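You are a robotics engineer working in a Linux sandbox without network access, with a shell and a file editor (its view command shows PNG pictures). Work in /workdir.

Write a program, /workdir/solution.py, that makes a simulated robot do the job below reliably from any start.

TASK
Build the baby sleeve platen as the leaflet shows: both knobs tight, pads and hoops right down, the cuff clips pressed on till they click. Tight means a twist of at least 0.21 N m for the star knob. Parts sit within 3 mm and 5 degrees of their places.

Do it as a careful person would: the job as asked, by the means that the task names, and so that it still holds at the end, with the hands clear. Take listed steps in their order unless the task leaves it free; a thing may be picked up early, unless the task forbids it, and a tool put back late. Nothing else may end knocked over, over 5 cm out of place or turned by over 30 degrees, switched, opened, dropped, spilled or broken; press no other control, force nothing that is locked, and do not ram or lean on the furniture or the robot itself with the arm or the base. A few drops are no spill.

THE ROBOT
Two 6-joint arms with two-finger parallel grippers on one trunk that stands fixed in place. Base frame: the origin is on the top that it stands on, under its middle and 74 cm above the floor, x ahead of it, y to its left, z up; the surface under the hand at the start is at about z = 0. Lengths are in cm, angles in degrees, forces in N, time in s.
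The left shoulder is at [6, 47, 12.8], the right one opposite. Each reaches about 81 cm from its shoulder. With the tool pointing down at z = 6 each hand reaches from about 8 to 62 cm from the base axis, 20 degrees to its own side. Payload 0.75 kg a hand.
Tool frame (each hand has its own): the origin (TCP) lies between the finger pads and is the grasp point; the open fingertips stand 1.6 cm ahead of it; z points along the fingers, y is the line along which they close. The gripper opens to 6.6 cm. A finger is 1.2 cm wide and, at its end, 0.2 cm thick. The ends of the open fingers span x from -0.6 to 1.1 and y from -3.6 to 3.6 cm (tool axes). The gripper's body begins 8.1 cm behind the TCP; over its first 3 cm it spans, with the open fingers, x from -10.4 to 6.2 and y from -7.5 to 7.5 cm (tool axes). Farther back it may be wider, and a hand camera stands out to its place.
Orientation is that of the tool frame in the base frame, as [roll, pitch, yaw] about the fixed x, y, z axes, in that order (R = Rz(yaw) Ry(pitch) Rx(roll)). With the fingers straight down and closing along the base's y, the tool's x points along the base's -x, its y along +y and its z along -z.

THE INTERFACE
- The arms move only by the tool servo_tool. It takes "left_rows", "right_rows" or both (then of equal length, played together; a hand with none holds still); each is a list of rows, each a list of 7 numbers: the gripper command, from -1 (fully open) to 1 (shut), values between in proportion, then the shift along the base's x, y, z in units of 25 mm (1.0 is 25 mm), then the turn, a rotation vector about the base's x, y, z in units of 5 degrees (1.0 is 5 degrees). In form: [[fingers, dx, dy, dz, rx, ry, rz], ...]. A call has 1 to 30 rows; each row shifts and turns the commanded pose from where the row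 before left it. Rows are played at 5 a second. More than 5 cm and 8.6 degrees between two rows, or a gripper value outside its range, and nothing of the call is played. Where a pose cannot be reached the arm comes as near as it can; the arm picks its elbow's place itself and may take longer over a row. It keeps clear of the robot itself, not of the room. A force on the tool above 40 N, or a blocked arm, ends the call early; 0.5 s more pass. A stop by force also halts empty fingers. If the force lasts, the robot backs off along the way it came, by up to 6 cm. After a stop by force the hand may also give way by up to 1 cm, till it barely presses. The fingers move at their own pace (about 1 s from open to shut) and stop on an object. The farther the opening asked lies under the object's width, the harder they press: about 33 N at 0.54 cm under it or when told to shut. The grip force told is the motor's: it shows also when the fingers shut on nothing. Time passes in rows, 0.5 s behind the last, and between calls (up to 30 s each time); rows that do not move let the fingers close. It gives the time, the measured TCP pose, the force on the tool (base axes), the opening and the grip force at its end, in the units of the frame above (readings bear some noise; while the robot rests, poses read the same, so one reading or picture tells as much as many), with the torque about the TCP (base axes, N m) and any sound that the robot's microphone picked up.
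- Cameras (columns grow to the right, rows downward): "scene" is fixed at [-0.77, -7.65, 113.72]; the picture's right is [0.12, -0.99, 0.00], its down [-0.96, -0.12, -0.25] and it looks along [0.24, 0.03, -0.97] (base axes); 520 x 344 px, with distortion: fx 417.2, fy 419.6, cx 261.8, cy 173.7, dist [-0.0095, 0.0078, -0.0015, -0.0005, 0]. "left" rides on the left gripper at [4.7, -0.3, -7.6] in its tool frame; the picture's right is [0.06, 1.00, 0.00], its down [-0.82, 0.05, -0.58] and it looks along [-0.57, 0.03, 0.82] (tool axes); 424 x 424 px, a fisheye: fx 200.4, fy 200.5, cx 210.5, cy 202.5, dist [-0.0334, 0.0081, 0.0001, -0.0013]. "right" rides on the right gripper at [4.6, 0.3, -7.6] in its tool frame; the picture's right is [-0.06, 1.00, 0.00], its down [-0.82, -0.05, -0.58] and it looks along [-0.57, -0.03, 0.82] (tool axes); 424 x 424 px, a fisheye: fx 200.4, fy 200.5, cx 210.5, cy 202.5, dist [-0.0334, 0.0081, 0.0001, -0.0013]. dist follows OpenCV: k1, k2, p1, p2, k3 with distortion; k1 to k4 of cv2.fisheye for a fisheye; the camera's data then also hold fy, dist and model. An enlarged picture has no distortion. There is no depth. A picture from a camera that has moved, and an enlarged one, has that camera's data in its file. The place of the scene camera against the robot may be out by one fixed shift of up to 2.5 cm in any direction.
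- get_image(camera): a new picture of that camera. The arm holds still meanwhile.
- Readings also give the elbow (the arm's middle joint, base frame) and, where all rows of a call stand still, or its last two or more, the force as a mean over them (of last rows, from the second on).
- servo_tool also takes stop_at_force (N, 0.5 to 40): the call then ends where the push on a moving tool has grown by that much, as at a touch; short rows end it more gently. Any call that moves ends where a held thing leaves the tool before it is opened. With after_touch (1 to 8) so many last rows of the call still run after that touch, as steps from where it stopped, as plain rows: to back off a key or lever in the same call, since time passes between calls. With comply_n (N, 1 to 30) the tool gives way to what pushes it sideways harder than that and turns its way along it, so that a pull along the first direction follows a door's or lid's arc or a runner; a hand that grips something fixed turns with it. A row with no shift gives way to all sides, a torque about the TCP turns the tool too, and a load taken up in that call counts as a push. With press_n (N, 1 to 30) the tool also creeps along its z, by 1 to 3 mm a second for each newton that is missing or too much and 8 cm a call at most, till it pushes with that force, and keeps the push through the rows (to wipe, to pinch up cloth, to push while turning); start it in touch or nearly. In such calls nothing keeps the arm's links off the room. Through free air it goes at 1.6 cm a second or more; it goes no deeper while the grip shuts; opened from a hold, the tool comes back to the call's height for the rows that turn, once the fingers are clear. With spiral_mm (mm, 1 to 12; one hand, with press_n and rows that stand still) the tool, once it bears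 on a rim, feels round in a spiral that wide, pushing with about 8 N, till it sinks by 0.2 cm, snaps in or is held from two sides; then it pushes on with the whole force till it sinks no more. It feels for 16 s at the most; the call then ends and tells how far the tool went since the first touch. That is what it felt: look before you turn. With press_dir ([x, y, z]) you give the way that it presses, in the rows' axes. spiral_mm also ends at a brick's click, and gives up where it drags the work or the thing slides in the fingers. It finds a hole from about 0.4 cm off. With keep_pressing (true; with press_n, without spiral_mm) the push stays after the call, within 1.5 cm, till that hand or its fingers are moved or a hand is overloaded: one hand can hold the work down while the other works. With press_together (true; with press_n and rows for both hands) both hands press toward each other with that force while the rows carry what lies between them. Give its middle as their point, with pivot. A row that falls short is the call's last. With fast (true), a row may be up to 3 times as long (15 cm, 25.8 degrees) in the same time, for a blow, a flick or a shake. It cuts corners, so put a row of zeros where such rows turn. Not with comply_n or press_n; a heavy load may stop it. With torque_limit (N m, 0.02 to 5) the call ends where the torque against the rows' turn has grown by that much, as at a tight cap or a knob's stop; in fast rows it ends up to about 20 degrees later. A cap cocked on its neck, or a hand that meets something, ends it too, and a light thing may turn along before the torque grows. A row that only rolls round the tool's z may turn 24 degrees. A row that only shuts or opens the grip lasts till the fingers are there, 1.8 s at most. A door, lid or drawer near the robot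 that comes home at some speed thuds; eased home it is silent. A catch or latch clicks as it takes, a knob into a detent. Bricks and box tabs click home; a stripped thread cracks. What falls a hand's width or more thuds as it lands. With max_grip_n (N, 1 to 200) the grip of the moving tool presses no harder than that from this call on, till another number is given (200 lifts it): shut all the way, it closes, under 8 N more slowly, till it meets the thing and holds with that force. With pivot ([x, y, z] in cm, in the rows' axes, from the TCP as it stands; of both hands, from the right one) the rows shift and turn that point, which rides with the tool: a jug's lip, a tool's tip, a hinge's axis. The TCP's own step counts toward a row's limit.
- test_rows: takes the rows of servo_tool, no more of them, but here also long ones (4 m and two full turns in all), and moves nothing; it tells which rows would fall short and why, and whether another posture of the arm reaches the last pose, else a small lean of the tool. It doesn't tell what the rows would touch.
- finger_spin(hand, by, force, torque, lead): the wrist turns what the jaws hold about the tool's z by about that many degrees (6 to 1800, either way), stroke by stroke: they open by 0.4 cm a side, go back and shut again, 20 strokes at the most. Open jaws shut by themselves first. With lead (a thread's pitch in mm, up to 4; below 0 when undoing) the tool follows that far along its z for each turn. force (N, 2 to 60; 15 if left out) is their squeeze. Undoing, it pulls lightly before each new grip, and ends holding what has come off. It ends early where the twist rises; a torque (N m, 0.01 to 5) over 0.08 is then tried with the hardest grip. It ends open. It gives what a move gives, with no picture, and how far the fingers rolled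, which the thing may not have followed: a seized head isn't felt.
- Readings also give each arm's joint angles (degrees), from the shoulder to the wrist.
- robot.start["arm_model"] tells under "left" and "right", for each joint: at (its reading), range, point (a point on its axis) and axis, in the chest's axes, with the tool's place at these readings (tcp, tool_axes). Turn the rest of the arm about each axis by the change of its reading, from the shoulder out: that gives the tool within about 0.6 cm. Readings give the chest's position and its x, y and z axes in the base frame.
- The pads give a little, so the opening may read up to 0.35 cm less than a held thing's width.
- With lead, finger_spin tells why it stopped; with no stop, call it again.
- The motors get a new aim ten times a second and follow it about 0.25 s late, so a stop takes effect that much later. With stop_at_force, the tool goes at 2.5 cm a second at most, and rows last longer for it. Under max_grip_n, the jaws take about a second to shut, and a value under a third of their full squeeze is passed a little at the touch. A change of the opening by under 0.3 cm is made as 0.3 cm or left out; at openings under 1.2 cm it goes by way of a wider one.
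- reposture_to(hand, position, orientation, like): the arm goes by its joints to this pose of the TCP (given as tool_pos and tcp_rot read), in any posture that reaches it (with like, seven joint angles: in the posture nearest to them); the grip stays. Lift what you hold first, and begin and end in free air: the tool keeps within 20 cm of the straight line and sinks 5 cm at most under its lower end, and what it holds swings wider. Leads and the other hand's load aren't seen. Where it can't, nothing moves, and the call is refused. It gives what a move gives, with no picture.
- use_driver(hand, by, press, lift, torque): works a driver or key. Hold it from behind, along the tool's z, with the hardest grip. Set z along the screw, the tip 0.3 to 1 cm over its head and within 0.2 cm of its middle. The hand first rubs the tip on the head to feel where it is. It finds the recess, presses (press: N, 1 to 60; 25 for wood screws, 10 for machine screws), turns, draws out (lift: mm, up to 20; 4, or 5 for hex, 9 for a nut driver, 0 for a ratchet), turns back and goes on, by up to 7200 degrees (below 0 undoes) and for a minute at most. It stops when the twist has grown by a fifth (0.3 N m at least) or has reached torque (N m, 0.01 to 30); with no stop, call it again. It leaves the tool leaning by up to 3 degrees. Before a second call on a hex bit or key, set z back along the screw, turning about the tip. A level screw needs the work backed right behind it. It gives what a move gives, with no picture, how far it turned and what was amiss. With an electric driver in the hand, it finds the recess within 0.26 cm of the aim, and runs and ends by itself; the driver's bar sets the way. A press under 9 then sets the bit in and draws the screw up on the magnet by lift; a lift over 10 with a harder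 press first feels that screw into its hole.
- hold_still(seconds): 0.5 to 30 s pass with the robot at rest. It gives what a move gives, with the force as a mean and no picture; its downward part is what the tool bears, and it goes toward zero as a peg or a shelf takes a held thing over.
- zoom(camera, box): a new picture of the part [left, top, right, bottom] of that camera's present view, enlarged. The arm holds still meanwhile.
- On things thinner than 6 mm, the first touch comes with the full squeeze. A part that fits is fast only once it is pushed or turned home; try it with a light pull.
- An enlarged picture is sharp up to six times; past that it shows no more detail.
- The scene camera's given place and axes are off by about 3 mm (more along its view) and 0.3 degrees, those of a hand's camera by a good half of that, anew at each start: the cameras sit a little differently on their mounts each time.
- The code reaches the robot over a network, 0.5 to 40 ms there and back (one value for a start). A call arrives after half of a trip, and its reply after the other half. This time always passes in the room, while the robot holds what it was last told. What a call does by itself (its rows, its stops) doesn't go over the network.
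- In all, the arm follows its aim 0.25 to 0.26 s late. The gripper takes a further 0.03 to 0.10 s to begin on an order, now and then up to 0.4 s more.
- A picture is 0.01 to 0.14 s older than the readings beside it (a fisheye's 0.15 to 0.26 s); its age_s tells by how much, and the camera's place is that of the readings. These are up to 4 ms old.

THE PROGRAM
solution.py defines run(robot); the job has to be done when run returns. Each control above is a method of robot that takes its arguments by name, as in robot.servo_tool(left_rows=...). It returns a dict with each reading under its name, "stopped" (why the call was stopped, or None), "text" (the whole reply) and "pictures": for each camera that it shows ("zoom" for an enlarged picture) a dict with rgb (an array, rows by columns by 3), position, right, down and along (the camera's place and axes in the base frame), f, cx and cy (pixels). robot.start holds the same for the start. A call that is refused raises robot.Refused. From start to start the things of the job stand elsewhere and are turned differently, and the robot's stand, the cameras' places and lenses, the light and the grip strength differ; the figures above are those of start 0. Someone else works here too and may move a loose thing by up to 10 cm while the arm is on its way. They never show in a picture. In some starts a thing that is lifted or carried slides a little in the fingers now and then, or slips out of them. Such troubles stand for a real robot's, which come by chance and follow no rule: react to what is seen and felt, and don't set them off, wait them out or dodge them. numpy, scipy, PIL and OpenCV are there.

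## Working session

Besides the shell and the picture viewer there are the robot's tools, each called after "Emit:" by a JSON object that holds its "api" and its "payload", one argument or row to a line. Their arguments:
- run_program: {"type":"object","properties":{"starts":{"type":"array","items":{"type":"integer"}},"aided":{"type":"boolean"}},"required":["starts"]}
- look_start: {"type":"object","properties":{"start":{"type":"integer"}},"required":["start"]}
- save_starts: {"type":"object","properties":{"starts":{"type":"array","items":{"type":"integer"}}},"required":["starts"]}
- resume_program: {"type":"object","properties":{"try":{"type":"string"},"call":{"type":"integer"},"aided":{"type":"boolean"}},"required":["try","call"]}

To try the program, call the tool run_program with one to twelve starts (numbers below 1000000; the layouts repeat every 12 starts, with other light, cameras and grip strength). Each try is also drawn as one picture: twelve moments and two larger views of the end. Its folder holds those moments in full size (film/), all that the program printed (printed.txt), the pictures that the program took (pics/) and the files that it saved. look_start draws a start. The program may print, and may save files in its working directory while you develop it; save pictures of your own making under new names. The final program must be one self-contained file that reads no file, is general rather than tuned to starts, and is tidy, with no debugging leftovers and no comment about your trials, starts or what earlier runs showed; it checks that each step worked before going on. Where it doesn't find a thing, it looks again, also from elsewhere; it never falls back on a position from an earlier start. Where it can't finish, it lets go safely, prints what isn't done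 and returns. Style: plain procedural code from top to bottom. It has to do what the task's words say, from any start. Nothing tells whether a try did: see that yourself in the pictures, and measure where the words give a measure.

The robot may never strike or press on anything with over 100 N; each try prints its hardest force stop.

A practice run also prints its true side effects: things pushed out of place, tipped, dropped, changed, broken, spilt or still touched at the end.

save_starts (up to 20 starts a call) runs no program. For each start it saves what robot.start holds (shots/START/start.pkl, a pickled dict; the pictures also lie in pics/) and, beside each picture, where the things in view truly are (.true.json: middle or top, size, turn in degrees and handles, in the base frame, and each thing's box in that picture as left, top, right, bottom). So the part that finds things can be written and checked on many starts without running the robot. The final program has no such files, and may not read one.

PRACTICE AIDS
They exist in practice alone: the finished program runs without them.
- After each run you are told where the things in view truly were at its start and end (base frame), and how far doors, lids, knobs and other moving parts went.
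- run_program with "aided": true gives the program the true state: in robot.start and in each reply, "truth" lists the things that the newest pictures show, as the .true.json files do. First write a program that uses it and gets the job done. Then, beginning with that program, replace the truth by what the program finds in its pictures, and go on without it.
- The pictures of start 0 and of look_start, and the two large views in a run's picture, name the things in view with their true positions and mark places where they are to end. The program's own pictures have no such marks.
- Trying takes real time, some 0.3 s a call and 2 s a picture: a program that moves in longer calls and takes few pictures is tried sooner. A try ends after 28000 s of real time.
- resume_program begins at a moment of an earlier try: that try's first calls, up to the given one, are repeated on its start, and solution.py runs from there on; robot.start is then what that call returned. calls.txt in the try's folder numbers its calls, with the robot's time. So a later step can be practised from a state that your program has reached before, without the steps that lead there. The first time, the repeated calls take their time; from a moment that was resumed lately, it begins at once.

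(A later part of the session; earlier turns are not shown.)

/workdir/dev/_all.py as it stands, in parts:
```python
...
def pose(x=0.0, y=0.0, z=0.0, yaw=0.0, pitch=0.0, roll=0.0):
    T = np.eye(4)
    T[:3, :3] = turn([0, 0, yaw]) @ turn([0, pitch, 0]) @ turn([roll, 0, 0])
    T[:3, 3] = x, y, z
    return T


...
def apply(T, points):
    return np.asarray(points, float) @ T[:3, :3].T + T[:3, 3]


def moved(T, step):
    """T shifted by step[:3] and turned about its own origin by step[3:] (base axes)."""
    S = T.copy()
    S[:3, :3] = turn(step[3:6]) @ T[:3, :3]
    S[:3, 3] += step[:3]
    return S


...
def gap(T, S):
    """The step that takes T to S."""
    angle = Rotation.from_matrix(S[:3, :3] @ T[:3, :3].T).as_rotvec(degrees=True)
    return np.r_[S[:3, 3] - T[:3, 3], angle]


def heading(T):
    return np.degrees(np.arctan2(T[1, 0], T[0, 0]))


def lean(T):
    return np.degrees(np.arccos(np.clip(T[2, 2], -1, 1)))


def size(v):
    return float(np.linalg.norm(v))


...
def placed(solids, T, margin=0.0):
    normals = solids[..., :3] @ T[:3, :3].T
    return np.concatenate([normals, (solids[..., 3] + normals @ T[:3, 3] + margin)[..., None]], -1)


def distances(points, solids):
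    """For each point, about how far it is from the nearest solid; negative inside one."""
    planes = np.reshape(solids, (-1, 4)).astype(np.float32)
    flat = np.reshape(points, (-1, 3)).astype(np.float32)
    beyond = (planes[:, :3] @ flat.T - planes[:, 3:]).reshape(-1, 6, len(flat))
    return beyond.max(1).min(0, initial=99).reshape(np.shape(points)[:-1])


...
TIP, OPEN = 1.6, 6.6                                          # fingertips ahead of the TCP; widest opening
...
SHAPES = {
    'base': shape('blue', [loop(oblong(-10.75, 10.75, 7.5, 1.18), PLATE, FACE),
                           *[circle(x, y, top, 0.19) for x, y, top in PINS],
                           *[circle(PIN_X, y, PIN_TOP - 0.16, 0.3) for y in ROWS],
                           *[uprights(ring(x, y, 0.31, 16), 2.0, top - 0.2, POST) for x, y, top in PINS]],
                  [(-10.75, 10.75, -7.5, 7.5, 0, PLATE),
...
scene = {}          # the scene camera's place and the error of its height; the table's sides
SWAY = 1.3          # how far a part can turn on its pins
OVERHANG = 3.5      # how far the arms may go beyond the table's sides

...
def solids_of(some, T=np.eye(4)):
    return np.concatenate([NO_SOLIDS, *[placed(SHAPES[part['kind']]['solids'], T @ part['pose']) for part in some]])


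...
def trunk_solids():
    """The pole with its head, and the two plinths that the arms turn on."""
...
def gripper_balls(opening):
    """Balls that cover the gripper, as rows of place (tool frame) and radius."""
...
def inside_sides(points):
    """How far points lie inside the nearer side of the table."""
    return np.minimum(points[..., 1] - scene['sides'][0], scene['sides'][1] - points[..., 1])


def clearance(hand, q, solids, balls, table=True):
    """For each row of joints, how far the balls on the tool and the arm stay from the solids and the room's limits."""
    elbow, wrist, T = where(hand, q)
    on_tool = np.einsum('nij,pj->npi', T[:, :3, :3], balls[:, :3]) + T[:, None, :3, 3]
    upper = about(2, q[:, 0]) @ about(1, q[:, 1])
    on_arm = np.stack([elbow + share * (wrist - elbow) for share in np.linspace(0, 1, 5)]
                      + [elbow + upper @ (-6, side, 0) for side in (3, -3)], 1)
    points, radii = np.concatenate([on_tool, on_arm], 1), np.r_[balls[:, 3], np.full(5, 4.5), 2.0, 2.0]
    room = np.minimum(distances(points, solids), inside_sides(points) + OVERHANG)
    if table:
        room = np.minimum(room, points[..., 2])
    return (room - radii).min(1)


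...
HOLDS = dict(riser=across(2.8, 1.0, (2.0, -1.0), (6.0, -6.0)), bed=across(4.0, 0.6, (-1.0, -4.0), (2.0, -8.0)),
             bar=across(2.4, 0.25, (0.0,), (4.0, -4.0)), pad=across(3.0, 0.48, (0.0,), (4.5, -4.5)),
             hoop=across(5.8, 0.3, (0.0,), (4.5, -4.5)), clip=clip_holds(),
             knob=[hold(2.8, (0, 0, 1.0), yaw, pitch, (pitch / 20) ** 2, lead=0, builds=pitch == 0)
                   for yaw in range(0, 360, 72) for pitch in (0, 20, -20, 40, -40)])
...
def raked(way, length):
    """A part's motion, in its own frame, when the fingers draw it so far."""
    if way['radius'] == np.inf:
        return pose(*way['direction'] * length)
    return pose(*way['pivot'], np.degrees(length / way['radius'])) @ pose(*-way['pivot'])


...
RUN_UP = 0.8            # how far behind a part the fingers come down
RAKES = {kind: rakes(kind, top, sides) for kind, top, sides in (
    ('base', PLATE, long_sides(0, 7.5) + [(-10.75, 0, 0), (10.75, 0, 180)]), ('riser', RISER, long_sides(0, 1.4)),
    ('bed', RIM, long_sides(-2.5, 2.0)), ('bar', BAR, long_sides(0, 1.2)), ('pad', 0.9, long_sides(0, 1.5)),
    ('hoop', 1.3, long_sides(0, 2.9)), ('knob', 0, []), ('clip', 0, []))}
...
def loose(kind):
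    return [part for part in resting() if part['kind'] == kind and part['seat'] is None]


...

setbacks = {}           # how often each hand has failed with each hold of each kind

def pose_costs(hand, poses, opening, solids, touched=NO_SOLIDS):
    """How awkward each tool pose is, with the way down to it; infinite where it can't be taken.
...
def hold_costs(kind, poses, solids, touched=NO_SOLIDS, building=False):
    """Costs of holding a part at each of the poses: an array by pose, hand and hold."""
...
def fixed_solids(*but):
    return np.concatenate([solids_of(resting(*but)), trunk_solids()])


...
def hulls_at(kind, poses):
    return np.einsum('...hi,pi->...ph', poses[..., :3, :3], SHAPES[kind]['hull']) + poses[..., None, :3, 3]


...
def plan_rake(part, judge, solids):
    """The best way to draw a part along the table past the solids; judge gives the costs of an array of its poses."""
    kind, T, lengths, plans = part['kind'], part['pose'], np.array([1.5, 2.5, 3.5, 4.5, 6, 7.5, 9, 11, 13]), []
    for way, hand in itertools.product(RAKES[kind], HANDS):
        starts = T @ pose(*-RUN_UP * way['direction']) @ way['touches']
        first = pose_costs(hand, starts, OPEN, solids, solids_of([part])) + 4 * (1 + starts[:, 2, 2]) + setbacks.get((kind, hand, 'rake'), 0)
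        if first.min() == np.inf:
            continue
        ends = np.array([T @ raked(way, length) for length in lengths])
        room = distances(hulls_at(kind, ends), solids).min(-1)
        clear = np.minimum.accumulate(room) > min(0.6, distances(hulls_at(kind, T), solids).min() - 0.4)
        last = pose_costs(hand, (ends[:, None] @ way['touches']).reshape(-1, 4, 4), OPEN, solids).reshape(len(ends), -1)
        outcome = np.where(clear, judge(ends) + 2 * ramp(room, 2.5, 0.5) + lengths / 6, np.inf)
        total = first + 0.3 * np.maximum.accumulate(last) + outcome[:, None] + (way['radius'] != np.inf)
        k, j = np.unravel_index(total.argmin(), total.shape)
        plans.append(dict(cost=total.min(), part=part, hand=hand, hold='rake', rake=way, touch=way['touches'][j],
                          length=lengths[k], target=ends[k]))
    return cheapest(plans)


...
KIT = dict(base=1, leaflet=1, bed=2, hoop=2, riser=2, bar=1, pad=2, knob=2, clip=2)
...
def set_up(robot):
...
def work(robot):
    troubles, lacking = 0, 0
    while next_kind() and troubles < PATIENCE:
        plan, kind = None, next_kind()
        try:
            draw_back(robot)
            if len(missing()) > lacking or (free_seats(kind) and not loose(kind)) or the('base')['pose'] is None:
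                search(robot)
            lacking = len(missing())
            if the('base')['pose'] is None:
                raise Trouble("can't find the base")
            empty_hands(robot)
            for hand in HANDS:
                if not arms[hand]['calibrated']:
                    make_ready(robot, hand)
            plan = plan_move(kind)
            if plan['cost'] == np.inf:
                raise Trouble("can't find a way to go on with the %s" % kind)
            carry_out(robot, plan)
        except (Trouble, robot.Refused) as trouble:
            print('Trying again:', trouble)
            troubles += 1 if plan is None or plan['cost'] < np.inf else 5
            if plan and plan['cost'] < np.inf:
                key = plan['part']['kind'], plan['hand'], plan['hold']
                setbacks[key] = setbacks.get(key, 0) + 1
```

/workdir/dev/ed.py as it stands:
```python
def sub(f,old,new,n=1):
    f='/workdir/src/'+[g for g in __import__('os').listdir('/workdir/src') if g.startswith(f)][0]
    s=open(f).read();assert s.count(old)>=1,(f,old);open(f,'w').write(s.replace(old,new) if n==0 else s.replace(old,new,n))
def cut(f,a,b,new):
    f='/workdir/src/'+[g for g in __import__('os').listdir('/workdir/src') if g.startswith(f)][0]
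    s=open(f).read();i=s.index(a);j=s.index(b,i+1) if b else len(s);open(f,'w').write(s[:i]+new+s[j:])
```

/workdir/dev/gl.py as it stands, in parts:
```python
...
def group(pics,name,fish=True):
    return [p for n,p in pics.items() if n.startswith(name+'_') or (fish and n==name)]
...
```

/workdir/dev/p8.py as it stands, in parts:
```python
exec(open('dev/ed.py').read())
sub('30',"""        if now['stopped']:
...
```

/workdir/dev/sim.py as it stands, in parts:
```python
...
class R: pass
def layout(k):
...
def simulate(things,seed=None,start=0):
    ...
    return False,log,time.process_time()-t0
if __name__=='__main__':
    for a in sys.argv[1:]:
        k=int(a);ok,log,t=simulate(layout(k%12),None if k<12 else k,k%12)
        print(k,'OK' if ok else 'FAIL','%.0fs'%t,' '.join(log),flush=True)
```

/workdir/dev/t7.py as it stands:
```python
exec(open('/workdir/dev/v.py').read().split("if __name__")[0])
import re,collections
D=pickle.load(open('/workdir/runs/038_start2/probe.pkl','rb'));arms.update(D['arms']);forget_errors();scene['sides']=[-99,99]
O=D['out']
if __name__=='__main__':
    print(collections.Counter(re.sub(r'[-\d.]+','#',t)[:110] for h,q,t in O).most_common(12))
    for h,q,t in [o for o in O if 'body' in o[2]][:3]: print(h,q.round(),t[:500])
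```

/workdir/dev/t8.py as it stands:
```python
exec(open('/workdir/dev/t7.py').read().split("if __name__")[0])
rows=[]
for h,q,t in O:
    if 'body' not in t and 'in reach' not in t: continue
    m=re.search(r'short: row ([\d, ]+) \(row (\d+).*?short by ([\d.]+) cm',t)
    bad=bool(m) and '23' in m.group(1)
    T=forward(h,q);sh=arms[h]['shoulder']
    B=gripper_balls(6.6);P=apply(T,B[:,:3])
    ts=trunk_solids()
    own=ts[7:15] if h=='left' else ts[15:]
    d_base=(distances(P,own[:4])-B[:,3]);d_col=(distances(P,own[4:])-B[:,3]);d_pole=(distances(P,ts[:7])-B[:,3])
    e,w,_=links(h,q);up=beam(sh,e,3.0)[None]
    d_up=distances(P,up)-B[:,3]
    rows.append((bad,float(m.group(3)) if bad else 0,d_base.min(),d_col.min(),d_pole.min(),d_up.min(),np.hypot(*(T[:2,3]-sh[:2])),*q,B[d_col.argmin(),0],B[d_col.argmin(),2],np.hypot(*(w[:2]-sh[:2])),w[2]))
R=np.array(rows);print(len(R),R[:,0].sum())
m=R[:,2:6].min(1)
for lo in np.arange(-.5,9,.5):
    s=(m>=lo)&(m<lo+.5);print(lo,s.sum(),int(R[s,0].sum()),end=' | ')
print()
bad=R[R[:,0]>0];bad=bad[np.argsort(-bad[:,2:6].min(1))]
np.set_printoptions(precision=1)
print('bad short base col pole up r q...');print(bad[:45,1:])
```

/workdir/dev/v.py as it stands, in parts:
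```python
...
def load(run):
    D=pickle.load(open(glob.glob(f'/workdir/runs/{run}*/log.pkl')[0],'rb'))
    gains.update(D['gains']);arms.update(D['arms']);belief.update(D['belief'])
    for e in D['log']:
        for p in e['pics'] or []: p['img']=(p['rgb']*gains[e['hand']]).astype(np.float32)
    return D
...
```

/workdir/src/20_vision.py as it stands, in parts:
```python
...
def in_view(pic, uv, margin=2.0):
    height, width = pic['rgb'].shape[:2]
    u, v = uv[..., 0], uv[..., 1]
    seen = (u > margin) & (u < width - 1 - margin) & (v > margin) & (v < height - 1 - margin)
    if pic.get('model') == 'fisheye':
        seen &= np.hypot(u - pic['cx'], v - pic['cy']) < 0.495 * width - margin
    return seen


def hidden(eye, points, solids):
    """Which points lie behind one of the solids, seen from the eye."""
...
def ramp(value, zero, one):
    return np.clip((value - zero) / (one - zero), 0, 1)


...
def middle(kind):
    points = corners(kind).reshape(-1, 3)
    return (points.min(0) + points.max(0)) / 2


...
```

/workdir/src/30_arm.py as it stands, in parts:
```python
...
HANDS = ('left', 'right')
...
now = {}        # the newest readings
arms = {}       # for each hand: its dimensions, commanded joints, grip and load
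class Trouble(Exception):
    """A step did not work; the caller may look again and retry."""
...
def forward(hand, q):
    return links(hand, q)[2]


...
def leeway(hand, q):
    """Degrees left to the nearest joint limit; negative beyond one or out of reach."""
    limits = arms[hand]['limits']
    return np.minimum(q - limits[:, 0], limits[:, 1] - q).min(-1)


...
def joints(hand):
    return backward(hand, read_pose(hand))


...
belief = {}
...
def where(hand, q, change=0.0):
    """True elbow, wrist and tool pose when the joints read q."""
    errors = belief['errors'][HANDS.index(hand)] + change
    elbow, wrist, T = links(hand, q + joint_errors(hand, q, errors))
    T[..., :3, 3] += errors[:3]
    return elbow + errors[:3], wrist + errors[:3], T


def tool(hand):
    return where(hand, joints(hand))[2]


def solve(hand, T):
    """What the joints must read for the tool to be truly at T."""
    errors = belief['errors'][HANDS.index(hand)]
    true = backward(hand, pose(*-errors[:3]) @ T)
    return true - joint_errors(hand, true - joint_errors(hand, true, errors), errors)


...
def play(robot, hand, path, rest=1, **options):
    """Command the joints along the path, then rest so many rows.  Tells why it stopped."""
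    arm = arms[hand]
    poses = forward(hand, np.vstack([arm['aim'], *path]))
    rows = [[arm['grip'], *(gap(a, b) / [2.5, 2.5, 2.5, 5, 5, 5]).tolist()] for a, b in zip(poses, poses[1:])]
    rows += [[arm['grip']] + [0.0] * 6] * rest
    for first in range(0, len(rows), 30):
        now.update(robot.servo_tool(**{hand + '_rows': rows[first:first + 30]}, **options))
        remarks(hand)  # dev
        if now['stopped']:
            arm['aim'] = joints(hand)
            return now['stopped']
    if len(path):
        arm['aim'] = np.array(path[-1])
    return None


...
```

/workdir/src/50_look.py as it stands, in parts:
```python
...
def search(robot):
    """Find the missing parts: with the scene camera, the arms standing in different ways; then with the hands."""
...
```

```bash
cd /workdir; sed -i '1d' dev/t8.py; (head -4 dev/t7.py; cat dev/t8.py) > dev/t9.py; python3 dev/t9.py
```

```text
1391 103.0
-0.5 41 26 | 0.0 50 28 | 0.5 53 23 | 1.0 41 12 | 1.5 41 7 | 2.0 63 4 | 2.5 65 3 | 3.0 58 0 | 3.5 59 0 | 4.0 63 0 | 4.5 67 0 | 5.0 70 0 | 5.5 77 0 | 6.0 113 0 | 6.5 100 0 | 7.0 102 0 | 7.5 104 0 | 8.0 79 0 | 8.5 70 0 | 
bad short base col pole up r q...
[[   1.     4.6    2.8   33.4    6.9   14.    19.4   -7.   139.1  -17.7   86.8  160.3   -1.5   -3.9   24.5   23.2]
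 [   2.5    4.1    2.7   42.2    7.8   12.4  -43.1    0.8  136.6    7.6   90.1    6.9    0.9    1.6   26.7   20.6]
 [   1.2    2.7    2.7   18.8    8.    14.8   39.7   -2.   139.6   18.7   81.3   18.8    0.9    1.6   25.2   20.8]
 [   1.     4.9    2.4   27.8    6.5   13.4  -11.7   -5.4  136.7  -11.1   89.5  167.5   -0.1    1.6   25.6   23.5]
 [   0.3    5.2    2.4   36.7    4.7   15.6   -0.6  -10.   142.   -26.4   82.9  -29.5    2.6   -5.6   22.9   23.3]
 [   0.8    5.6    2.2   14.2    5.2   14.3  -72.4   -5.3  139.9   23.2   88.8   22.1    2.5   -7.6   24.5   22.2]
 [   1.3    2.3    2.1   23.2    5.    17.2  -28.   -16.3  150.7  -17.1   53.2  -54.     2.5   -7.6   18.7   22.3]
 [   0.9    2.8    2.    30.3    6.2   14.2   -2.8   -0.1  141.5   23.    82.6   19.1    1.8   -2.4   24.6   19.4]
 [   0.7    2.2    1.8   21.1    6.1   14.3   30.4    0.   143.5   25.3   80.    20.     2.5   -7.6   23.8   18.7]
 [   2.3    2.2    1.8   17.3    7.1   13.7   52.4   -2.6  142.    18.2   79.8   17.7    1.     0.8   24.1   20.3]
 [   1.     3.7    1.8   17.6    4.8   27.    37.6  -21.3  159.1   77.4   21.8   78.   -12.2  -13.4   14.8   20.7]
 [   0.4    1.8    1.7   19.3    5.4   17.4   59.8  -20.4  152.5   -0.    47.9  103.7   -2.5  -11.    17.4   22.9]
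 [   1.6    2.     1.7   24.1    4.3   18.7   10.1   -2.9  153.    45.8   59.1   32.2   -2.5   -7.6   19.4   17.1]
 [   1.     5.3    1.7   28.6    6.4   12.5   22.4   -2.7  136.5  -11.4   93.2  168.9   -0.1    1.6   26.2   22.3]
 [   1.4    2.1    1.4   29.     5.3   14.1  -10.1  -23.3  149.5  -10.2   65.9  -33.4    2.5   -7.6   17.8   25. ]
 [   1.2    2.7    1.4   33.1    3.7   11.3  -12.3   -5.8  142.9   11.4   83.8 -168.4   -0.1    1.6   23.3   21.3]
 [   1.8    1.4    1.6   20.1    5.4   16.2   43.6  -17.5  150.5   14.7   56.6   45.8    2.5   -7.6   18.6   22.7]
 [   2.6    1.3    1.5   32.1    4.    12.1   -3.8  -12.7  148.    12.9   72.7   18.3    5.9   -7.4   20.3   22.1]
 [   1.9    1.2    1.8   37.7    4.4   16.1  -14.9  -25.6  153.5    0.    52.    46.3    2.5  -11.    16.1   24. ]
 [   2.2    1.2    1.3   31.     4.4   15.3   22.8  -19.6  149.6  -12.    61.3  142.    -2.5   -7.6   18.5   23.8]
 [   1.6    1.1    2.4   38.9    6.9   15.9  -19.9  -17.   148.2  -10.9   60.9  -33.4    2.6   -5.6   19.5   23.5]
 [   2.4    1.5    1.1   39.1    4.7   12.8  -34.8  -23.7  151.2   -7.5   66.1  -23.5    2.6   -5.6   17.2   24.4]
 [   0.9    3.1    1.    32.8    3.9   16.6  -27.4  -10.   150.8   39.4   75.3 -147.4   -2.5   -7.6   19.6   20.1]
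 [   1.9    1.4    1.    30.9    5.5   16.   -22.4  -16.8  149.8   13.3   57.7 -139.4   -2.5   -7.6   19.    22.8]
 [   0.3    1.3    1.    30.3    4.3   16.5    3.4  -19.6  155.3    0.    44.3   67.2    2.5  -11.    16.5   21.6]
 [   1.8    3.4    1.    33.     3.2   20.   -11.7  -24.5  160.8   45.4   39.8   79.6   -2.5  -11.    13.7   20.9]
 [   0.7    5.6    1.    29.2    6.3   14.4  -13.6  -18.8  142.8   18.3   80.8   31.4    2.5   -7.6   20.8   26.4]
 [   1.6    1.8    1.    30.1    5.3   15.7   32.8   -3.7  147.6  -33.7   76.2  153.9   -2.5   -7.6   21.7   18.9]
 [   0.4    1.9    0.9   19.1    4.7   16.6   62.3  -25.6  151.9    0.    53.7   66.1    2.5  -11.    16.6   24.7]
 [   1.9    1.4    0.9   26.5    4.3   16.4   33.   -19.8  155.6   -0.    44.2  115.4   -2.5  -11.    16.4   21.6]
 [   1.1    2.5    0.9   26.7    3.5   12.8  -42.6   -8.6  146.5   22.3   79.7 -157.6   -1.5   -3.9   21.5   21.1]
 [   0.8    2.7    0.9   35.2    5.3   13.    -6.4  -24.7  149.2   -6.3   69.5  -20.4    5.9   -7.4   17.6   25.6]
 [   1.     0.9    0.9   33.8    4.7   16.2  -22.3  -10.8  154.5   32.8   55.6 -140.1   -2.5   -7.6   18.    19.2]
 [   0.8   18.8   20.3    0.8   26.2   47.7  -74.1   15.8  109.   -62.3   46.7  102.     2.5  -11.    38.5   22.9]
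 [   1.2    2.2    0.8   30.3    3.7   20.4  -18.    -8.6  160.7   63.1   56.  -145.9    2.5  -11.    15.4   16.8]
 [   0.5    3.3    0.8   18.9    4.    10.7  -48.4  -17.2  147.     8.6   79.2   13.3    0.9    1.6   19.9   24. ]
 [   2.8    0.8    2.4   21.1    5.3   13.    56.4    3.4  141.5  -18.1   80.9  166.1   -0.1    1.6   25.    17.9]
 [   2.6    1.4    0.8   25.9    4.2   16.1   32.7  -25.7  153.4    0.    52.3   81.2    2.5  -11.    16.1   24.1]
 [   1.6    4.9    0.7   34.1    4.    10.5    8.2  -19.7  145.1   -7.1   83.9  -11.7    0.9    1.6   19.9   25.7]
 [   2.2   17.    18.9    0.7   25.4   46.7   71.4   21.5  113.7   71.5   43.4 -115.9    2.5  -11.    37.7   17.3]
 [   1.8    0.7    0.7   16.7    4.1   15.8  -72.9  -25.3  154.5    0.    50.8  -55.1    2.5  -11.    15.8   23.5]
 [   0.4    6.     0.7   38.3    3.8   10.3  -47.   -34.4  148.     0.7   81.3    2.6    5.9   -7.4   15.5   28.9]
 [   0.6    2.1    0.7   30.7    4.3   16.1   -4.2  -27.2  152.4    0.    54.8  -64.4    2.5  -11.    16.1   24.9]
 [   2.5    1.4    0.6   18.9    6.8   11.7  -47.7    2.8  142.2  -14.5   81.6  -11.1    0.9    1.6   24.6   17.9]
 [   2.6    1.2    0.6   23.2    4.6   16.6   32.   -21.7  154.2   -0.    47.6 -122.3   -2.5  -11.    16.6   22.7]]
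```

```bash
cd /workdir; (head -4 dev/t7.py; cat <<'EOF'
from scipy.optimize import differential_evolution
S=[]
for h,q,t in O:
    if 'body' not in t and 'in reach' not in t: continue
    m=re.search(r'short: row ([\d, ]+) \(row (\d+).*?short by ([\d.]+) cm',t)
    bad=bool(m) and '23' in m.group(1)
    T=forward(h,q);T[:2,3]-=arms[h]['shoulder'][:2]
    if np.hypot(*T[:2,3])<36: S.append((bad,T))
S.append((True,pose(*-arms['right']['shoulder'][:2])@forward('right',np.array([67,-11.5,155,49,57,-131.]))))
bad=np.array([s[0] for s in S]);T=np.array([s[1] for s in S]);print(len(S),bad.sum())
B=gripper_balls(6.6)
def d_balls(p):
    P=np.einsum('nij,pj->npi',T[:,:3,:3],B[:,:3])+T[:,None,:3,3]
    r=np.hypot(P[...,0],P[...,1])
    return (np.hypot(r,np.maximum(P[...,2]-p[1],0))-B[:,3]-p[0]).min(1)
def d_axis(p):
    P=T[:,None,:3,3]+T[:,None,:3,2]*np.linspace(p[2],-16,8)[None,:,None]
    r=np.hypot(P[...,0],P[...,1])
    return (np.hypot(r,np.maximum(P[...,2]-p[1],0))-p[0]-np.linspace(0,p[3],8)).min(1)
for f,b in ((d_balls,[(5,16),(0,20)]),(d_axis,[(8,22),(0,20),(-8,3),(-5,10)])):
    r=differential_evolution(lambda p:np.log1p(np.exp(np.where(bad,1,-1)*f(p)*3)).sum(),b,seed=0,maxiter=25,tol=1e-3)
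    d=f(r.x);print(r.x,r.fun,'missed',(d[bad]>0).sum(),d[bad].max(),'false',(d[~bad]<0).sum(),d[~bad].min(),'rake case',d[-1])
EOF
) > dev/t9.py; python3 dev/t9.py
```

```text
1172 98
[12.75  0.  ] 75.94076096379425 missed 19 1.2310483768895146 false 15 -1.5134139579710215 rake case 0.050254201966764
[18.15  0.47 -4.1   3.95] 129.75563174491072 missed 22 2.2356667867440416 false 23 -2.468215547339752 rake case 0.8136845414457858
```

```bash
cd /workdir; cat > dev/p9.py <<'EOF'
exec(open('dev/ed.py').read())
sub('40',"""    room = np.minimum(distances(points, solids), inside_sides(points) + OVERHANG)
""","""    foot = np.r_[arms[hand]['shoulder'][:2] + belief['errors'][HANDS.index(hand), :2], 0]
    room = np.min([distances(points, solids), inside_sides(points) + OVERHANG, np.linalg.norm(points - foot, axis=2) - KEEP_OFF], 0)
""")
sub('40',"OVERHANG = 3.5 ","KEEP_OFF = 12.9     # an arm refuses to come nearer to the middle of its own foot\nOVERHANG = 3.5 ")
sub('30',"""    if len(path):
        arm['aim'] = np.array(path[-1])
""","""        fell_short |= 'out of reach' in now['text']
    if len(path):
        arm['aim'] = joints(hand) if fell_short else np.array(path[-1])
""")
sub('30',"""    rows += [[arm['grip']] + [0.0] * 6] * rest
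""","""    rows += [[arm['grip']] + [0.0] * 6] * rest
    fell_short = False
""")
sub('70',"""    return seen


def rake""","""    if size(gap(seen @ S, tool(hand))[:3]) > 0.55:
        raise Trouble("the hand can't get to the %s" % kind)
    return seen


def rake""")
EOF
python3 dev/p9.py; python3 - <<'EOF'
import cv2,json,glob
im=cv2.imread('/workdir/shots/4/pics/000_scene.png');cv2.imwrite('/workdir/m.png',cv2.resize(im,None,fx=2,fy=2,interpolation=cv2.INTER_CUBIC))
for k in range(12):
    T={}
    for f in glob.glob(f'/workdir/shots/{k}/pics/*.true.json'):
        for t in json.load(open(f))['things']: T[(t['name'],tuple(t['centre']))]=t
    print(k,[(t['name'].split()[-1],*t['centre'][:2],t['yaw']) for t in T.values() if t['centre'][0]<13 or 'base' in t['name']])
EOF
```

```text
0 [('base', 20.5, -1.9, 94.0), ('riser', 1.6, -26.8, -70.0)]
1 [('base', 20.4, 7.0, 40.0), ('bed', 11.1, 29.4, 175.0), ('bed', 11.4, -26.4, 122.0)]
2 [('base', 23.8, -4.0, -88.0), ('riser', 4.2, -25.4, -106.0)]
3 [('base', 23.4, 2.1, -7.0), ('bed', 7.8, -22.2, 109.0)]
4 [('base', 23.4, 5.0, -86.0), ('bed', 3.3, 22.7, 114.0), ('bed', 9.3, -28.1, -52.0)]
5 [('base', 25.5, 1.7, -90.0), ('bed', 12.8, 26.9, 57.0)]
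6 [('base', 21.4, -6.2, 2.0), ('bed', 10.6, 29.5, 156.0), ('bed', 12.2, -29.9, 175.0)]
7 [('base', 19.6, 2.0, 122.0), ('riser', 7.0, 26.5, 112.0)]
8 [('base', 25.5, 3.8, -87.0), ('bed', 8.2, 28.6, -130.0), ('bed', 11.6, -23.9, 116.0)]
9 [('base', 24.5, -0.1, -87.0), ('riser', 9.3, 5.1, -92.0), ('bed', 8.3, 29.1, 19.0), ('bed', 6.7, -21.9, -107.0)]
10 [('base', 26.2, -1.1, -94.0), ('riser', 9.1, 18.9, 88.0), ('bed', 3.7, -22.8, 75.0)]
11 [('base', 17.3, 3.1, 108.0)]
```

View /workdir/m.png

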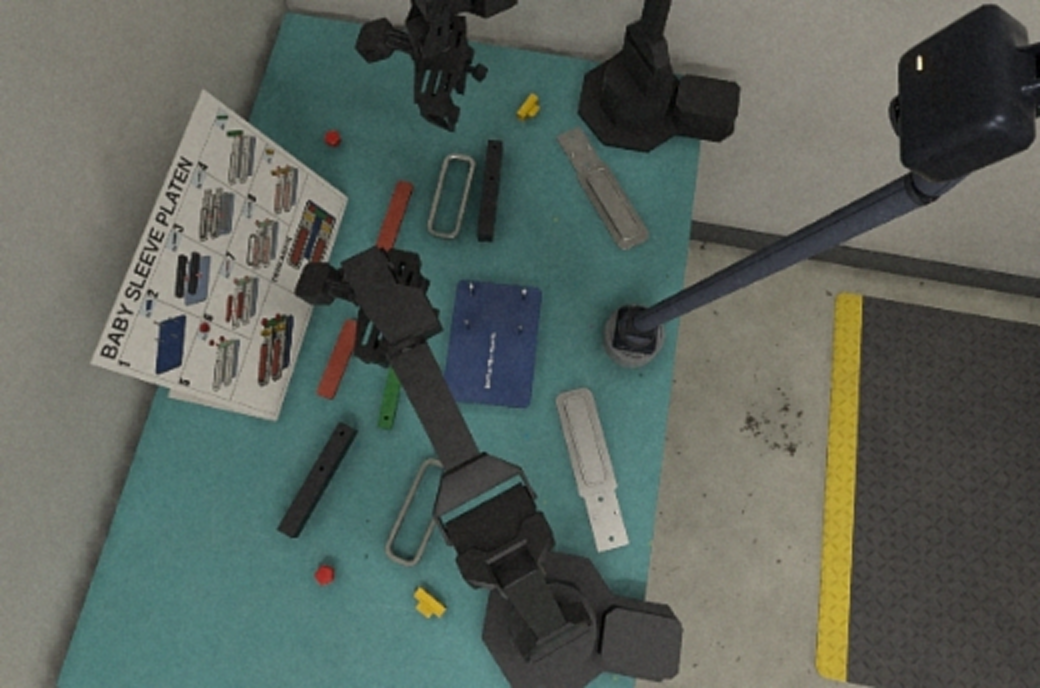

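```bash
cd /workdir; cat > dev/t10.py <<'EOF'
exec(open('/workdir/dev/sim.py').read().split("if __name__")[0])
k=int(sys.argv[1])
r=R();r.start=pickle.load(open(f'/workdir/shots/{k}/start.pkl','rb'));set_up(r)
for kind,S in layout(k): next(p for p in parts if p['kind']==kind and p['pose'] is None)['pose']=S
for p in parts:
    if p['pose'] is None: p['pose']=pose(35,45)
part=min(loose(sys.argv[2]),key=lambda p:p['pose'][0,3]);T=part['pose'];kind=part['kind'];solids=fixed_solids(part);lengths=np.array([1.5, 2.5, 3.5, 4.5, 6, 7.5, 9, 11, 13])
for way,hand in itertools.product(RAKES[kind],HANDS):
    starts = T @ pose(*-RUN_UP * way['direction']) @ way['touches']
    first = pose_costs(hand, starts, OPEN, solids, solids_of([part]))
    print(hand,way['direction'],way['radius'],first,leeway(hand,solve(hand,starts)).max())
    if first.min()==np.inf: continue
    ends = np.array([T @ raked(way, length) for length in lengths])
    print('  room',distances(hulls_at(kind, ends), solids).min(-1))
    print('  last',pose_costs(hand, (ends[:, None] @ way['touches']).reshape(-1, 4, 4), OPEN, solids).reshape(len(ends), -1).min(1))
    print('  hold',hold_costs(kind,ends,solids).min((1,2)))
EOF
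python3 dev/t10.py 4 bed
```

```text
left [0. 1. 0.] inf [inf inf inf inf inf inf inf inf inf inf] -10.027779463955909
right [0. 1. 0.] inf [inf inf inf inf inf inf inf inf inf inf] -13.771571708091898
left [0. 1. 0.] -18.8 [inf inf inf inf inf inf inf inf inf inf] -7.835611047089856
right [0. 1. 0.] -18.8 [inf inf inf inf inf inf inf inf inf inf] -13.771571708091898
left [0. 1. 0.] 13.8 [inf inf inf inf inf inf inf inf inf inf] -12.818337762834673
right [0. 1. 0.] 13.8 [inf inf inf inf inf inf inf inf inf inf] -13.914584163687095
left [ 0. -1.  0.] inf [inf inf inf inf inf inf 4.2 3.5 3.4 inf] 6.5040029630507945
  room [ 0.1 -0.2 -0.6 -1.  -1.7 -2.  -1.8 -2.  -2. ]
  last [1.2 1.2 1.1 1.1 1.1 1.1 1.1 1.  1. ]
  hold [inf inf inf inf 8.  4.6 2.9 1.2 1. ]
right [ 0. -1.  0.] inf [inf inf inf inf inf inf inf inf inf inf] -13.771571708091898
left [ 0. -1.  0.] -13.8 [inf inf inf inf inf inf 4.9 3.9 3.6 inf] 6.019774024553058
  room [-0.3 -0.8 -1.3 -1.6 -1.8 -1.4 -0.5  1.7  1.2]
  last [1.1 1.  1.  1.  0.9 0.9 0.9 0.9 0.9]
  hold [inf inf inf inf inf 3.2 1.5 1.2 1.1]
right [ 0. -1.  0.] -13.8 [inf inf inf inf inf inf inf inf inf inf] -13.771571708091898
left [ 0. -1.  0.] 18.8 [inf inf inf inf inf inf 3.7 3.2 3.3 inf] 6.872939433765609
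  room [ 1.2  0.6 -0.4 -0.1 -0.2 -0.4 -0.4  1.   1.1]
  last [1.3 1.3 1.3 1.3 1.2 1.3 1.4 1.2 1.1]
  hold [inf inf 7.  4.6 3.  2.2 1.6 1.2 1.2]
right [ 0. -1.  0.] 18.8 [inf inf inf inf inf inf inf inf inf inf] -13.771571708091898
```

```bash
cd /workdir; cat > dev/p10.py <<'EOF'
exec(open('dev/ed.py').read())
cut('60',"        room = distances(hulls_at(kind, ends), solids).min(-1)\n        clear","        last = ","""        hulls = hulls_at(kind, np.array([T, *ends]))
        room, to_trunk = distances(hulls, solids).min(-1), distances(hulls, trunk_solids()).min(-1)
        grazing = ramp(np.minimum.accumulate(room[1:]), min(0.6, room[0] - 0.4), -1.0)
        clear = (grazing < 1) & (np.minimum.accumulate(to_trunk[1:]) > min(0.6, to_trunk[0] - 0.4))
""")
sub('60',"2 * ramp(room, 2.5, 0.5) + lengths / 6","2 * ramp(room[1:], 2.5, 0.5) + 8 * grazing + lengths / 6")
EOF
python3 dev/p10.py; python3 - <<'EOF'
import json,glob,collections,numpy as np
D=collections.defaultdict(list)
for k in range(12):
    T={}
    for f in glob.glob(f'/workdir/shots/{k}/pics/*.true.json'):
        for t in json.load(open(f))['things']: T[(t['name'],tuple(t['centre']))]=t
    for t in T.values(): D[t['name'].split()[-1]].append((round(t['centre'][0]),round(t['centre'][1]),int(t['yaw']))+(('s',) if t['tilt']>45 else ()))
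for k,v in D.items(): print(k,str(sorted(v,key=lambda a:a[1])).replace(' ',''))
EOF
(for k in 4 0 1 2 3 5; do echo $k; done | OMP_NUM_THREADS=1 xargs python3 dev/sim.py > /tmp/sa.txt &  for k in 6 7 8 9 10 11; do echo $k; done | OMP_NUM_THREADS=1 xargs python3 dev/sim.py > /tmp/sb.txt; wait); cat /tmp/sa.txt /tmp/sb.txt | sed 's/riserR.*riserL[0-9]*//; s/knob[LR].*//' | cut -c1-230
```

```text
base [(21,-6,2),(24,-4,-88),(20,-2,94),(26,-1,-94),(24,0,-87),(23,2,-7),(26,2,-90),(20,2,122),(17,3,108),(26,4,-87),(23,5,-86),(20,7,40)]
riser [(26,-29,-78),(28,-28,-82),(2,-27,-70),(30,-27,-90),(44,-26,-83),(4,-25,-106),(19,-25,-71),(29,-23,-85),(30,-20,-96),(28,-20,-63),(28,-18,-66),(45,-15,-76),(9,5,-92),(23,9,-152),(9,19,88),(29,20,-87),(32,22,-91),(48,22,-82),(28,26,-87),(7,26,112),(30,29,-84),(31,30,-100),(46,33,-106),(30,34,-103)]
bed [(50,-41,-97),(23,-34,-85),(23,-34,-102),(12,-30,175),(9,-28,-52),(14,-27,-51),(11,-26,122),(20,-24,-92),(12,-24,116),(4,-23,75),(8,-22,109),(7,-22,-107),(3,23,114),(15,25,57),(18,26,-81),(13,27,57),(11,29,175),(8,29,-130),(8,29,19),(24,29,-92),(18,30,-103),(11,30,156),(23,32,-93),(20,32,-99)]
pad [(43,-21,-125),(45,-17,7),(35,-16,-100),(46,-15,86),(45,-12,6),(38,-12,-90),(52,-11,92),(45,-8,55),(38,-7,-90),(36,-5,-90),(37,-3,-91),(38,-2,-90),(37,1,-92),(41,2,-67),(32,2,-86),(44,3,-171),(39,8,-84),(36,9,-89),(37,9,-85),(46,9,120),(49,12,-97),(43,14,-87),(39,15,-90),(28,26,-98)]
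hoop [(52,-38,-166),(39,-36,175),(46,-35,-122),(39,-32,68),(40,-28,-112),(43,-26,-12),(45,-26,179),(55,-25,-54),(31,-25,-88),(41,-23,93),(33,-23,-91),(36,-21,-91),(47,16,-86),(44,19,92),(46,25,170),(40,28,-99),(50,30,84),(42,30,-145),(44,31,171),(51,31,107),(43,33,-129),(39,33,-94),(39,34,-146),(29,35,-102)]
bar [(43,-18,-180),(43,-17,-5),(42,-9,-116),(45,-7,-22),(45,-6,78),(44,-2,4),(46,1,163),(45,4,20),(49,5,173),(47,5,-141),(46,9,-29),(38,16,-178)]
clip [(39,-52,-38,'s'),(39,-48,-112,'s'),(27,-47,-32,'s'),(22,-46,156,'s'),(34,-42,95,'s'),(25,-42,157,'s'),(28,-41,177,'s'),(35,-41,-43,'s'),(28,-40,-71,'s'),(14,-36,34,'s'),(28,-35,79,'s'),(31,-34,153,'s'),(35,24,42,'s'),(35,37,172,'s'),(33,39,-116),(29,40,53,'s'),(28,40,-53,'s'),(35,42,-172,'s'),(32,44,17,'s'),(43,47,-92,'s'),(25,48,64,'s'),(21,50,50,'s'),(23,50,-135,'s'),(47,51,-61,'s')]
knob [(41,-55,36),(46,-50,-47),(38,-50,32),(45,-48,-3),(35,-45,59),(27,-42,5),(22,-42,179),(46,-41,158),(39,-39,10),(41,-37,0),(60,-28,-18),(37,27,-173),(33,32,-65),(44,36,16),(58,36,55),(25,36,129),(32,43,140),(33,44,-3),(46,46,-146),(33,47,-167),(42,47,174),(42,48,-125),(34,49,-142)]
shirt [(36,90,-90),(36,90,-90),(36,90,-90)]
leaflet [(66,-7,-92),(66,-4,-92),(67,-3,-90),(66,-2,-93),(61,2,-90),(65,4,-92),(66,5,-89),(63,7,-87),(63,10,-90)]
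4 OK 17s RAKE bed l 11.0@42 [ 6.9  3.5 33.5](15) [bed l 51,48 (15)] RAKE bed r 7.5@42 [5.9 4.6 0. ](7)  bedL5 bedR6 barL5 
0 OK 37s [bed r 24,-39 (13)] [pad r 33,-27 (14)] RAKE base l 7.5@0 [  5.7  -7.  -40.2](9) RAKE riser r 9.0@42 [ 5.7  3.5 40.6](11)  bedR3 bedL6 barR5 
1 FAIL 32s [riser l 27,45 (12)] [pad l 33,36 (14)] RAKE base l 9.0@42 [6.9 5.8 0. ](9) RAKE bed r 7.5@30 [  6.3   3.6 -31.1](5) riserL2 riserR6 bedL3 [bed r 36,-45 (16)] bedR5 barL9 
2 OK 7s RAKE riser r 9.0@42 [  5.9  -3.1 -40.6](8) riserL5 riserR7 bedL3 bedR5 barR6 
3 OK 15s RAKE pad r 2.5@15 [-2.5 -0.1  0. ](8)  bedL4 [bed r 24,-36 (16)] bedR4 barL7 
5 OK 13s [pad l 39,48 (16)] riserL3 riserR5 bedR5 bedL5 barR11 
6 OK 36s [riser r 24,-48 (13)] [bar r 30,-30 (15)] RAKE base r 6.0@30 [ 5.8 -4.4 32.1](9)  bedR3 [bed l 18,24 (18)] bedL8 barR4 
7 OK 35s [pad r 36,-45 (14)] [hoop r 27,-27 (14)] RAKE base l 7.5@30 [  8.3  -3.5 -40.2](10) RAKE riser l 6.0@30 [ 4.   2.1 27.1](7)  bedL5 [bed r 51,-36 (19)] bedR4 [bar r 27,21 (24)] barL4 
8 OK 14s [pad l 27,48 (13)] RAKE bed r 3.5@30 [3.1 1.5 0. ](3)  bedR10 [bed l 18,30 (17)] bedL3 barL9 
9 OK 16s RAKE riser l 2.5@42 [  1.9   0.  -11.3](11) RAKE bed r 6.0@42 [  4.2  -0.9 -18.3](12) [bed r 36,-48 (17)]  bedR5 [bed l 27,45 (17)] bedL4 barR5 
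10 OK 14s [bed l 24,39 (13)] RAKE riser l 4.5@30 [  3.4  -0.2 -20.3](7) RAKE bed r 6.0@42 [  5.7  -1.4 -24.9](16)  bedL3 bedR9 barR5 
11 FAIL 29s [riser l 33,36 (14)] [pad r 27,-45 (14)] [pad r 21,-27 (15)] RAKE base l 11.0@42 [10.5  3.4  0. ](11) riserL3 riserR5 bedL3 bedR4 barL6 
```

```bash
cd /workdir; grep FAIL /tmp/sa.txt /tmp/sb.txt | sed 's/.*hoop[LR]//'; cat > dev/t11.py <<'EOF'
exec(open('/workdir/dev/sim.py').read().split("if __name__")[0])
k=int(sys.argv[1])
r=R();r.start=pickle.load(open(f'/workdir/shots/{k}/start.pkl','rb'));set_up(r)
for kind,S in layout(k): next(p for p in parts if p['kind']==kind and p['pose'] is None)['pose']=S
for p in parts:
    if p['pose'] is None: p['pose']=pose(35,45)
print(arms['left']['shoulder'],scene['sides'])
for part in loose('clip'):
  print(apply(part['pose'],middle('clip')),part['pose'][:3,2])
  for hand in HANDS:
    P=np.array([part['pose']@w['pose'] for w in HOLDS['clip']]);q=solve(hand,P);ok=(leeway(hand,q)>0)&(P[:,2,2]<-.55)
    if ok.any():
        B=gripper_balls(6.6);pts=np.einsum('nij,pj->npi',P[ok][:,:3,:3],B[:,:3])+P[ok][:,None,:3,3]
        print(hand,np.nonzero(ok)[0],'\n dome',(np.linalg.norm(pts-np.r_[arms[hand]['shoulder'][:2],0],axis=2)-B[:,3]-KEEP_OFF).min(1),'\n side',(inside_sides(pts)+OVERHANG-B[:,3]).min(1),'\n trunk',(distances(pts,trunk_solids())-B[:,3]).min(1),'\n lee',leeway(hand,q)[ok],hold_costs('clip',part['pose'],fixed_solids(part))[0,HANDS.index(hand)][ok])
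EOF
python3 dev/t11.py 1; python3 dev/t11.py 11
```

```text
4 [clip r 36,0 (16)] clipL4 STUCK clip [array([20.5, 49.1])]
4 [clip l 27,36 (14)] clipL3 STUCK clip [array([ 12.9, -36.8])]
[ 6.  47.  12.8] [np.float64(-53.60000000000019), np.float64(70.59999999999863)]
[21.4 50.2  0.8] [0.6 0.8 0. ]
left [ 7  9 11 13 15 17 21 23 25 27 29 31] 
 dome [-0.  -0.  -0.  -0.9 -0.1 -3.1 -0.  -0.1 -0.  -0.8 -0.1 -2.7] 
 side [11.1 11.8 10.5 17.3 14.2 19.7  7.4  7.6  7.3 12.5  9.3 17. ] 
 trunk [ 1.2  1.2  1.2 -0.4  1.1 -1.7  1.2  1.2  1.2  0.7  1.1 -1.8] 
 lee [ 2.3  4.1  0.8 16.6 11.7  7.9 19.8 21.2 18.7 17.5 26.7  8.6] [inf inf inf inf inf inf inf inf inf inf inf inf]
[ 28.1 -34.9   0.8] [0.2 1.  0. ]
right [ 7  9 11 13 15 17 21 23 25 27 29 31] 
 dome [8.9 8.9 9.  6.4 8.6 3.9 8.9 8.9 9.  6.8 8.7 4.4] 
 side [20.4 19.  20.4  8.2 13.9  4.  20.4 20.4 20.4 15.4 18.6 12. ] 
 trunk [7.8 7.7 7.8 5.5 7.4 4.6 7.8 7.7 7.8 5.6 7.4 4.6] 
 lee [12.  14.1 10.3 34.2 22.8 26.1 28.8 30.5 27.4 35.1 36.6 26.8] [inf 3.1 inf 2.9 1.4 1.4 inf inf inf 2.7 1.4 1.4]
[ 6.  47.  12.8] [np.float64(-59.30000000000014), np.float64(66.09999999999866)]
[42.8 46.8  0.8] [-0. -1.  0.]
left [ 7  9 11 13 15 17 21 23 25 27 29 31] 
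 dome [16.9 17.  16.9 17.4 17.2 17.5 17.  17.  16.9 17.4 17.2 17.6] 
 side [21.5 20.  21.6  9.  14.8  4.7 21.5 21.5 21.5 16.  19.3 12.6] 
 trunk [13.1 12.8 12.8 13.3 12.6 13.8 12.7 13.2 13.1 13.8 13.1 13.8] 
 lee [34.9 39.7 30.9 44.2 47.9 37.8 35.2 39.9 31.1 44.2 47.9 38.8] [1.8 1.8 2.5 1.8 1.8 1.8 inf 2.4 inf 1.8 1.8 1.8]
[ 14.1 -36.    0.8] [0.8 0.6 0. ]
right [13 15 21 23 25 27 29 31] 
 dome [-1.5 -1.1 -1.1 -1.1 -1.1 -1.5 -1.1 -4.6] 
 side [16.8 19.9 22.3 21.8 22.8 18.5 20.2 16.2] 
 trunk [-3.4 -1.4  1.2  1.2  1.2 -0.3  1.2 -2.7] 
 lee [12.1  1.1 32.1 31.5 32.7 14.  25.1  1. ] [inf inf inf inf inf inf inf inf]
```

```bash
cd /workdir; (head -13 dev/t9.py; cat <<'EOF'
B=gripper_balls(6.6);P=np.einsum('nij,pj->npi',T[:,:3,:3],B[:,:3])+T[:,None,:3,3];r=np.hypot(P[...,0],P[...,1]);z=P[...,2];back=B[:,2]
keep=(r.min(1)<20);P,r,z,bad,T=P[keep],r[keep],z[keep],bad[keep],T[keep];print(len(bad))
def cone(p): return (r-np.maximum(p[0]-p[1]*np.maximum(z-p[2],0),p[3])-B[:,3]-p[4]*(back<-7)-p[5]*(back>0)).min(1)
def cyl(p): return (np.minimum(np.hypot(np.maximum(r-p[0],0),np.maximum(z-p[1],0))+np.minimum(np.maximum(r-p[0],z-p[1]),0)-p[3],r-p[2])-B[:,3]-p[4]*(back<-7)-p[5]*(back>0)).min(1)
def box(p):
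    m=np.maximum(np.abs(P[...,0]),np.abs(P[...,1]))*p[6]+r*(1-p[6])
    return (m-np.maximum(p[0]-p[1]*np.maximum(z-p[2],0),p[3])-B[:,3]-p[4]*(back<-7)-p[5]*(back>0)).min(1)
for f,b in ((cone,[(8,16),(0,3),(0,10),(3,12),(-3,3),(-3,3)]),(cyl,[(5,14),(0,12),(3,12),(0,5),(-3,3),(-3,3)]),(box,[(8,16),(0,3),(0,10),(3,12),(-3,3),(-3,3),(-1,1.5)])):
    R=differential_evolution(lambda p:np.log1p(np.exp(np.where(bad,1,-1)*f(p)*3)).sum(),b,seed=0,maxiter=60,tol=1e-3)
    d=f(R.x);print(f.__name__,R.x,R.fun,'missed',(d[bad]>0).sum(),d[bad].max(),'false',(d[~bad]<0).sum(),d[~bad].min(),'rake case',d[-1])
EOF
) > dev/t12.py; sed -n 13p dev/t12.py; python3 dev/t12.py
```

```text
S.append((True,pose(*-arms['right']['shoulder'][:2])@forward('right',np.array([67,-11.5,155,49,57,-131.]))))Traceback (most recent call last):
  File "/workdir/dev/t12.py", line 14, in <module>
    B=gripper_balls(6.6);P=np.einsum('nij,pj->npi',T[:,:3,:3],B[:,:3])+T[:,None,:3,3];r=np.hypot(P[...,0],P[...,1]);z=P[...,2];back=B[:,2]
                                                   ~^^^^^^^^^
IndexError: too many indices for array: array is 2-dimensional, but 3 were indexed
```

```bash
cd /workdir; sed -i '13a bad=np.array([s[0] for s in S]);T=np.array([s[1] for s in S])' dev/t12.py; python3 dev/t12.py
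```

```text
975
cone [11.55  3.    8.45  3.   -2.36 -2.43] 49.83870292594564 missed 12 0.8980389058427359 false 12 -1.3154006750275427 rake case 0.37223888271057287
cyl [ 8.38  6.16  3.    3.4  -1.88 -0.75] 50.27933984302227 missed 7 0.7200873149910902 false 11 -1.0915727188792594 rake case 0.21868752939531028
box [11.72  3.    7.69  3.   -2.07 -0.52 -0.01] 49.13103248269232 missed 5 0.9772162476198716 false 10 -2.2205812079819136 rake case 0.19576208828350022
```

```bash
cd /workdir; cat > dev/p11.py <<'EOF'
exec(open('dev/ed.py').read())
cut('40',"    foot = np.r_[arms","    if table:","""    foot = arms[hand]['shoulder'][:2] + belief['errors'][HANDS.index(hand), :2]
    off_foot = np.maximum(np.linalg.norm(points[..., :2] - foot, axis=2) - FOOT[0], points[..., 2] - FOOT[1])
    room = np.min([distances(points, solids), inside_sides(points) + OVERHANG, off_foot], 0)
""")
sub('40',"KEEP_OFF = 12.9     # an arm refuses to come nearer to the middle of its own foot","FOOT = 11.2, 7.0    # radius and height of the room round its foot that an arm refuses to enter")
sub('60',"setbacks = {}           # how often each hand has failed with each hold of each kind","setbacks = {}           # extra costs of the holds that have failed, by kind, hand and hold")
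sub('80',"setbacks[key] = setbacks.get(key, 0) + 1","setbacks[key] = 2 * setbacks.get(key, 0) + 1")
EOF
python3 dev/p11.py; cat >> dev/sim.py <<'EOF'
EOF
python3 - <<'EOF'
s=open('/workdir/dev/sim.py').read()
s=s.replace("if __name__=='__main__':","""def random_layout(seed):
    rng=np.random.default_rng(seed);pool={}
    for k in range(12):
        for kind,S in layout(k): pool.setdefault(kind,[]).append(S)
    r=R();r.start=pickle.load(open(f'/workdir/shots/0/start.pkl','rb'));set_up(r)
    while True:
        out=[];solids=trunk_solids()
        for kind,n in KIT.items():
            for j in range(n):
                for _ in range(300):
                    S=pool[kind][rng.integers(len(pool[kind]))]
                    if kind not in('base','leaflet') and rng.random()<.5: S=pose(0,-2*S[1,3])@S@(pose() if lean(S)>10 else pose(yaw=-2*heading(S)))
                    S=moved(S,np.r_[rng.normal(size=2)*(.5 if kind=='leaflet' else 2),0,0,0,(rng.normal()*(2 if kind=='leaflet' else 20))+(180*rng.integers(2) if kind!='leaflet' else 0)])
                    if n==2 and kind!='pad' and (S[1,3]>0)!=j: continue
                    H=apply(S,SHAPES[kind]['hull'])
                    if distances(H,solids).min()>1.5 and H[:,0].min()>-6 and np.abs(H[:,1]).max()<54: break
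                else: break
                out.append((kind,S));solids=np.concatenate([solids,placed(SHAPES[kind]['solids'],S)])
        if len(out)==15: return out
if __name__=='__main__':""")
s=s.replace("simulate(layout(k%12),","simulate(random_layout(k) if k>=1000 else layout(k%12),")
open('/workdir/dev/sim.py','w').write(s)
EOF
cat > sims.sh <<'EOF'
#!/bin/bash
echo "$@" | tr ' ' '\n' | OMP_NUM_THREADS=1 OPENBLAS_NUM_THREADS=1 xargs -P2 -n1 python3 dev/sim.py > /tmp/sims.txt
sort -n /tmp/sims.txt | awk '{n=gsub(/\[[a-z]/,"&"); r=gsub(/RAKE/,"&"); printf "%s:%s/%d/%d ", $1,$2,n,r}'; echo; grep FAIL /tmp/sims.txt | sed -e 's/ (*[0-9]*)//g' | cut -c1-420
EOF
chmod +x sims.sh; timeout 570 ./sims.sh 1 11 $(seq 12 35)
```

```text
1:OK/5/2 11:OK/8/1 12:OK/4/2 13:OK/5/2 14:OK/2/1 15:OK/4/1 16:OK/4/2 17:OK/5/0 18:OK/5/1 19:OK/8/2 20:OK/4/1 21:OK/6/2 22:OK/5/2 23:OK/6/1 24:FAIL/3/1 25:OK/5/2 26:OK/2/1 27:OK/4/1 28:OK/5/2 29:OK/5/0 30:OK/7/1 31:OK/9/2 32:OK/3/2 33:OK/5/2 34:OK/5/2 35:OK/8/1 
24 FAIL 25s [bed r 24,-39] [pad r 33,-27] RAKE base l 7.5@0 [  5.7  -7.  -40.2](9) riserL4 STUCK riser [array([  1.6, -26.8])]
```

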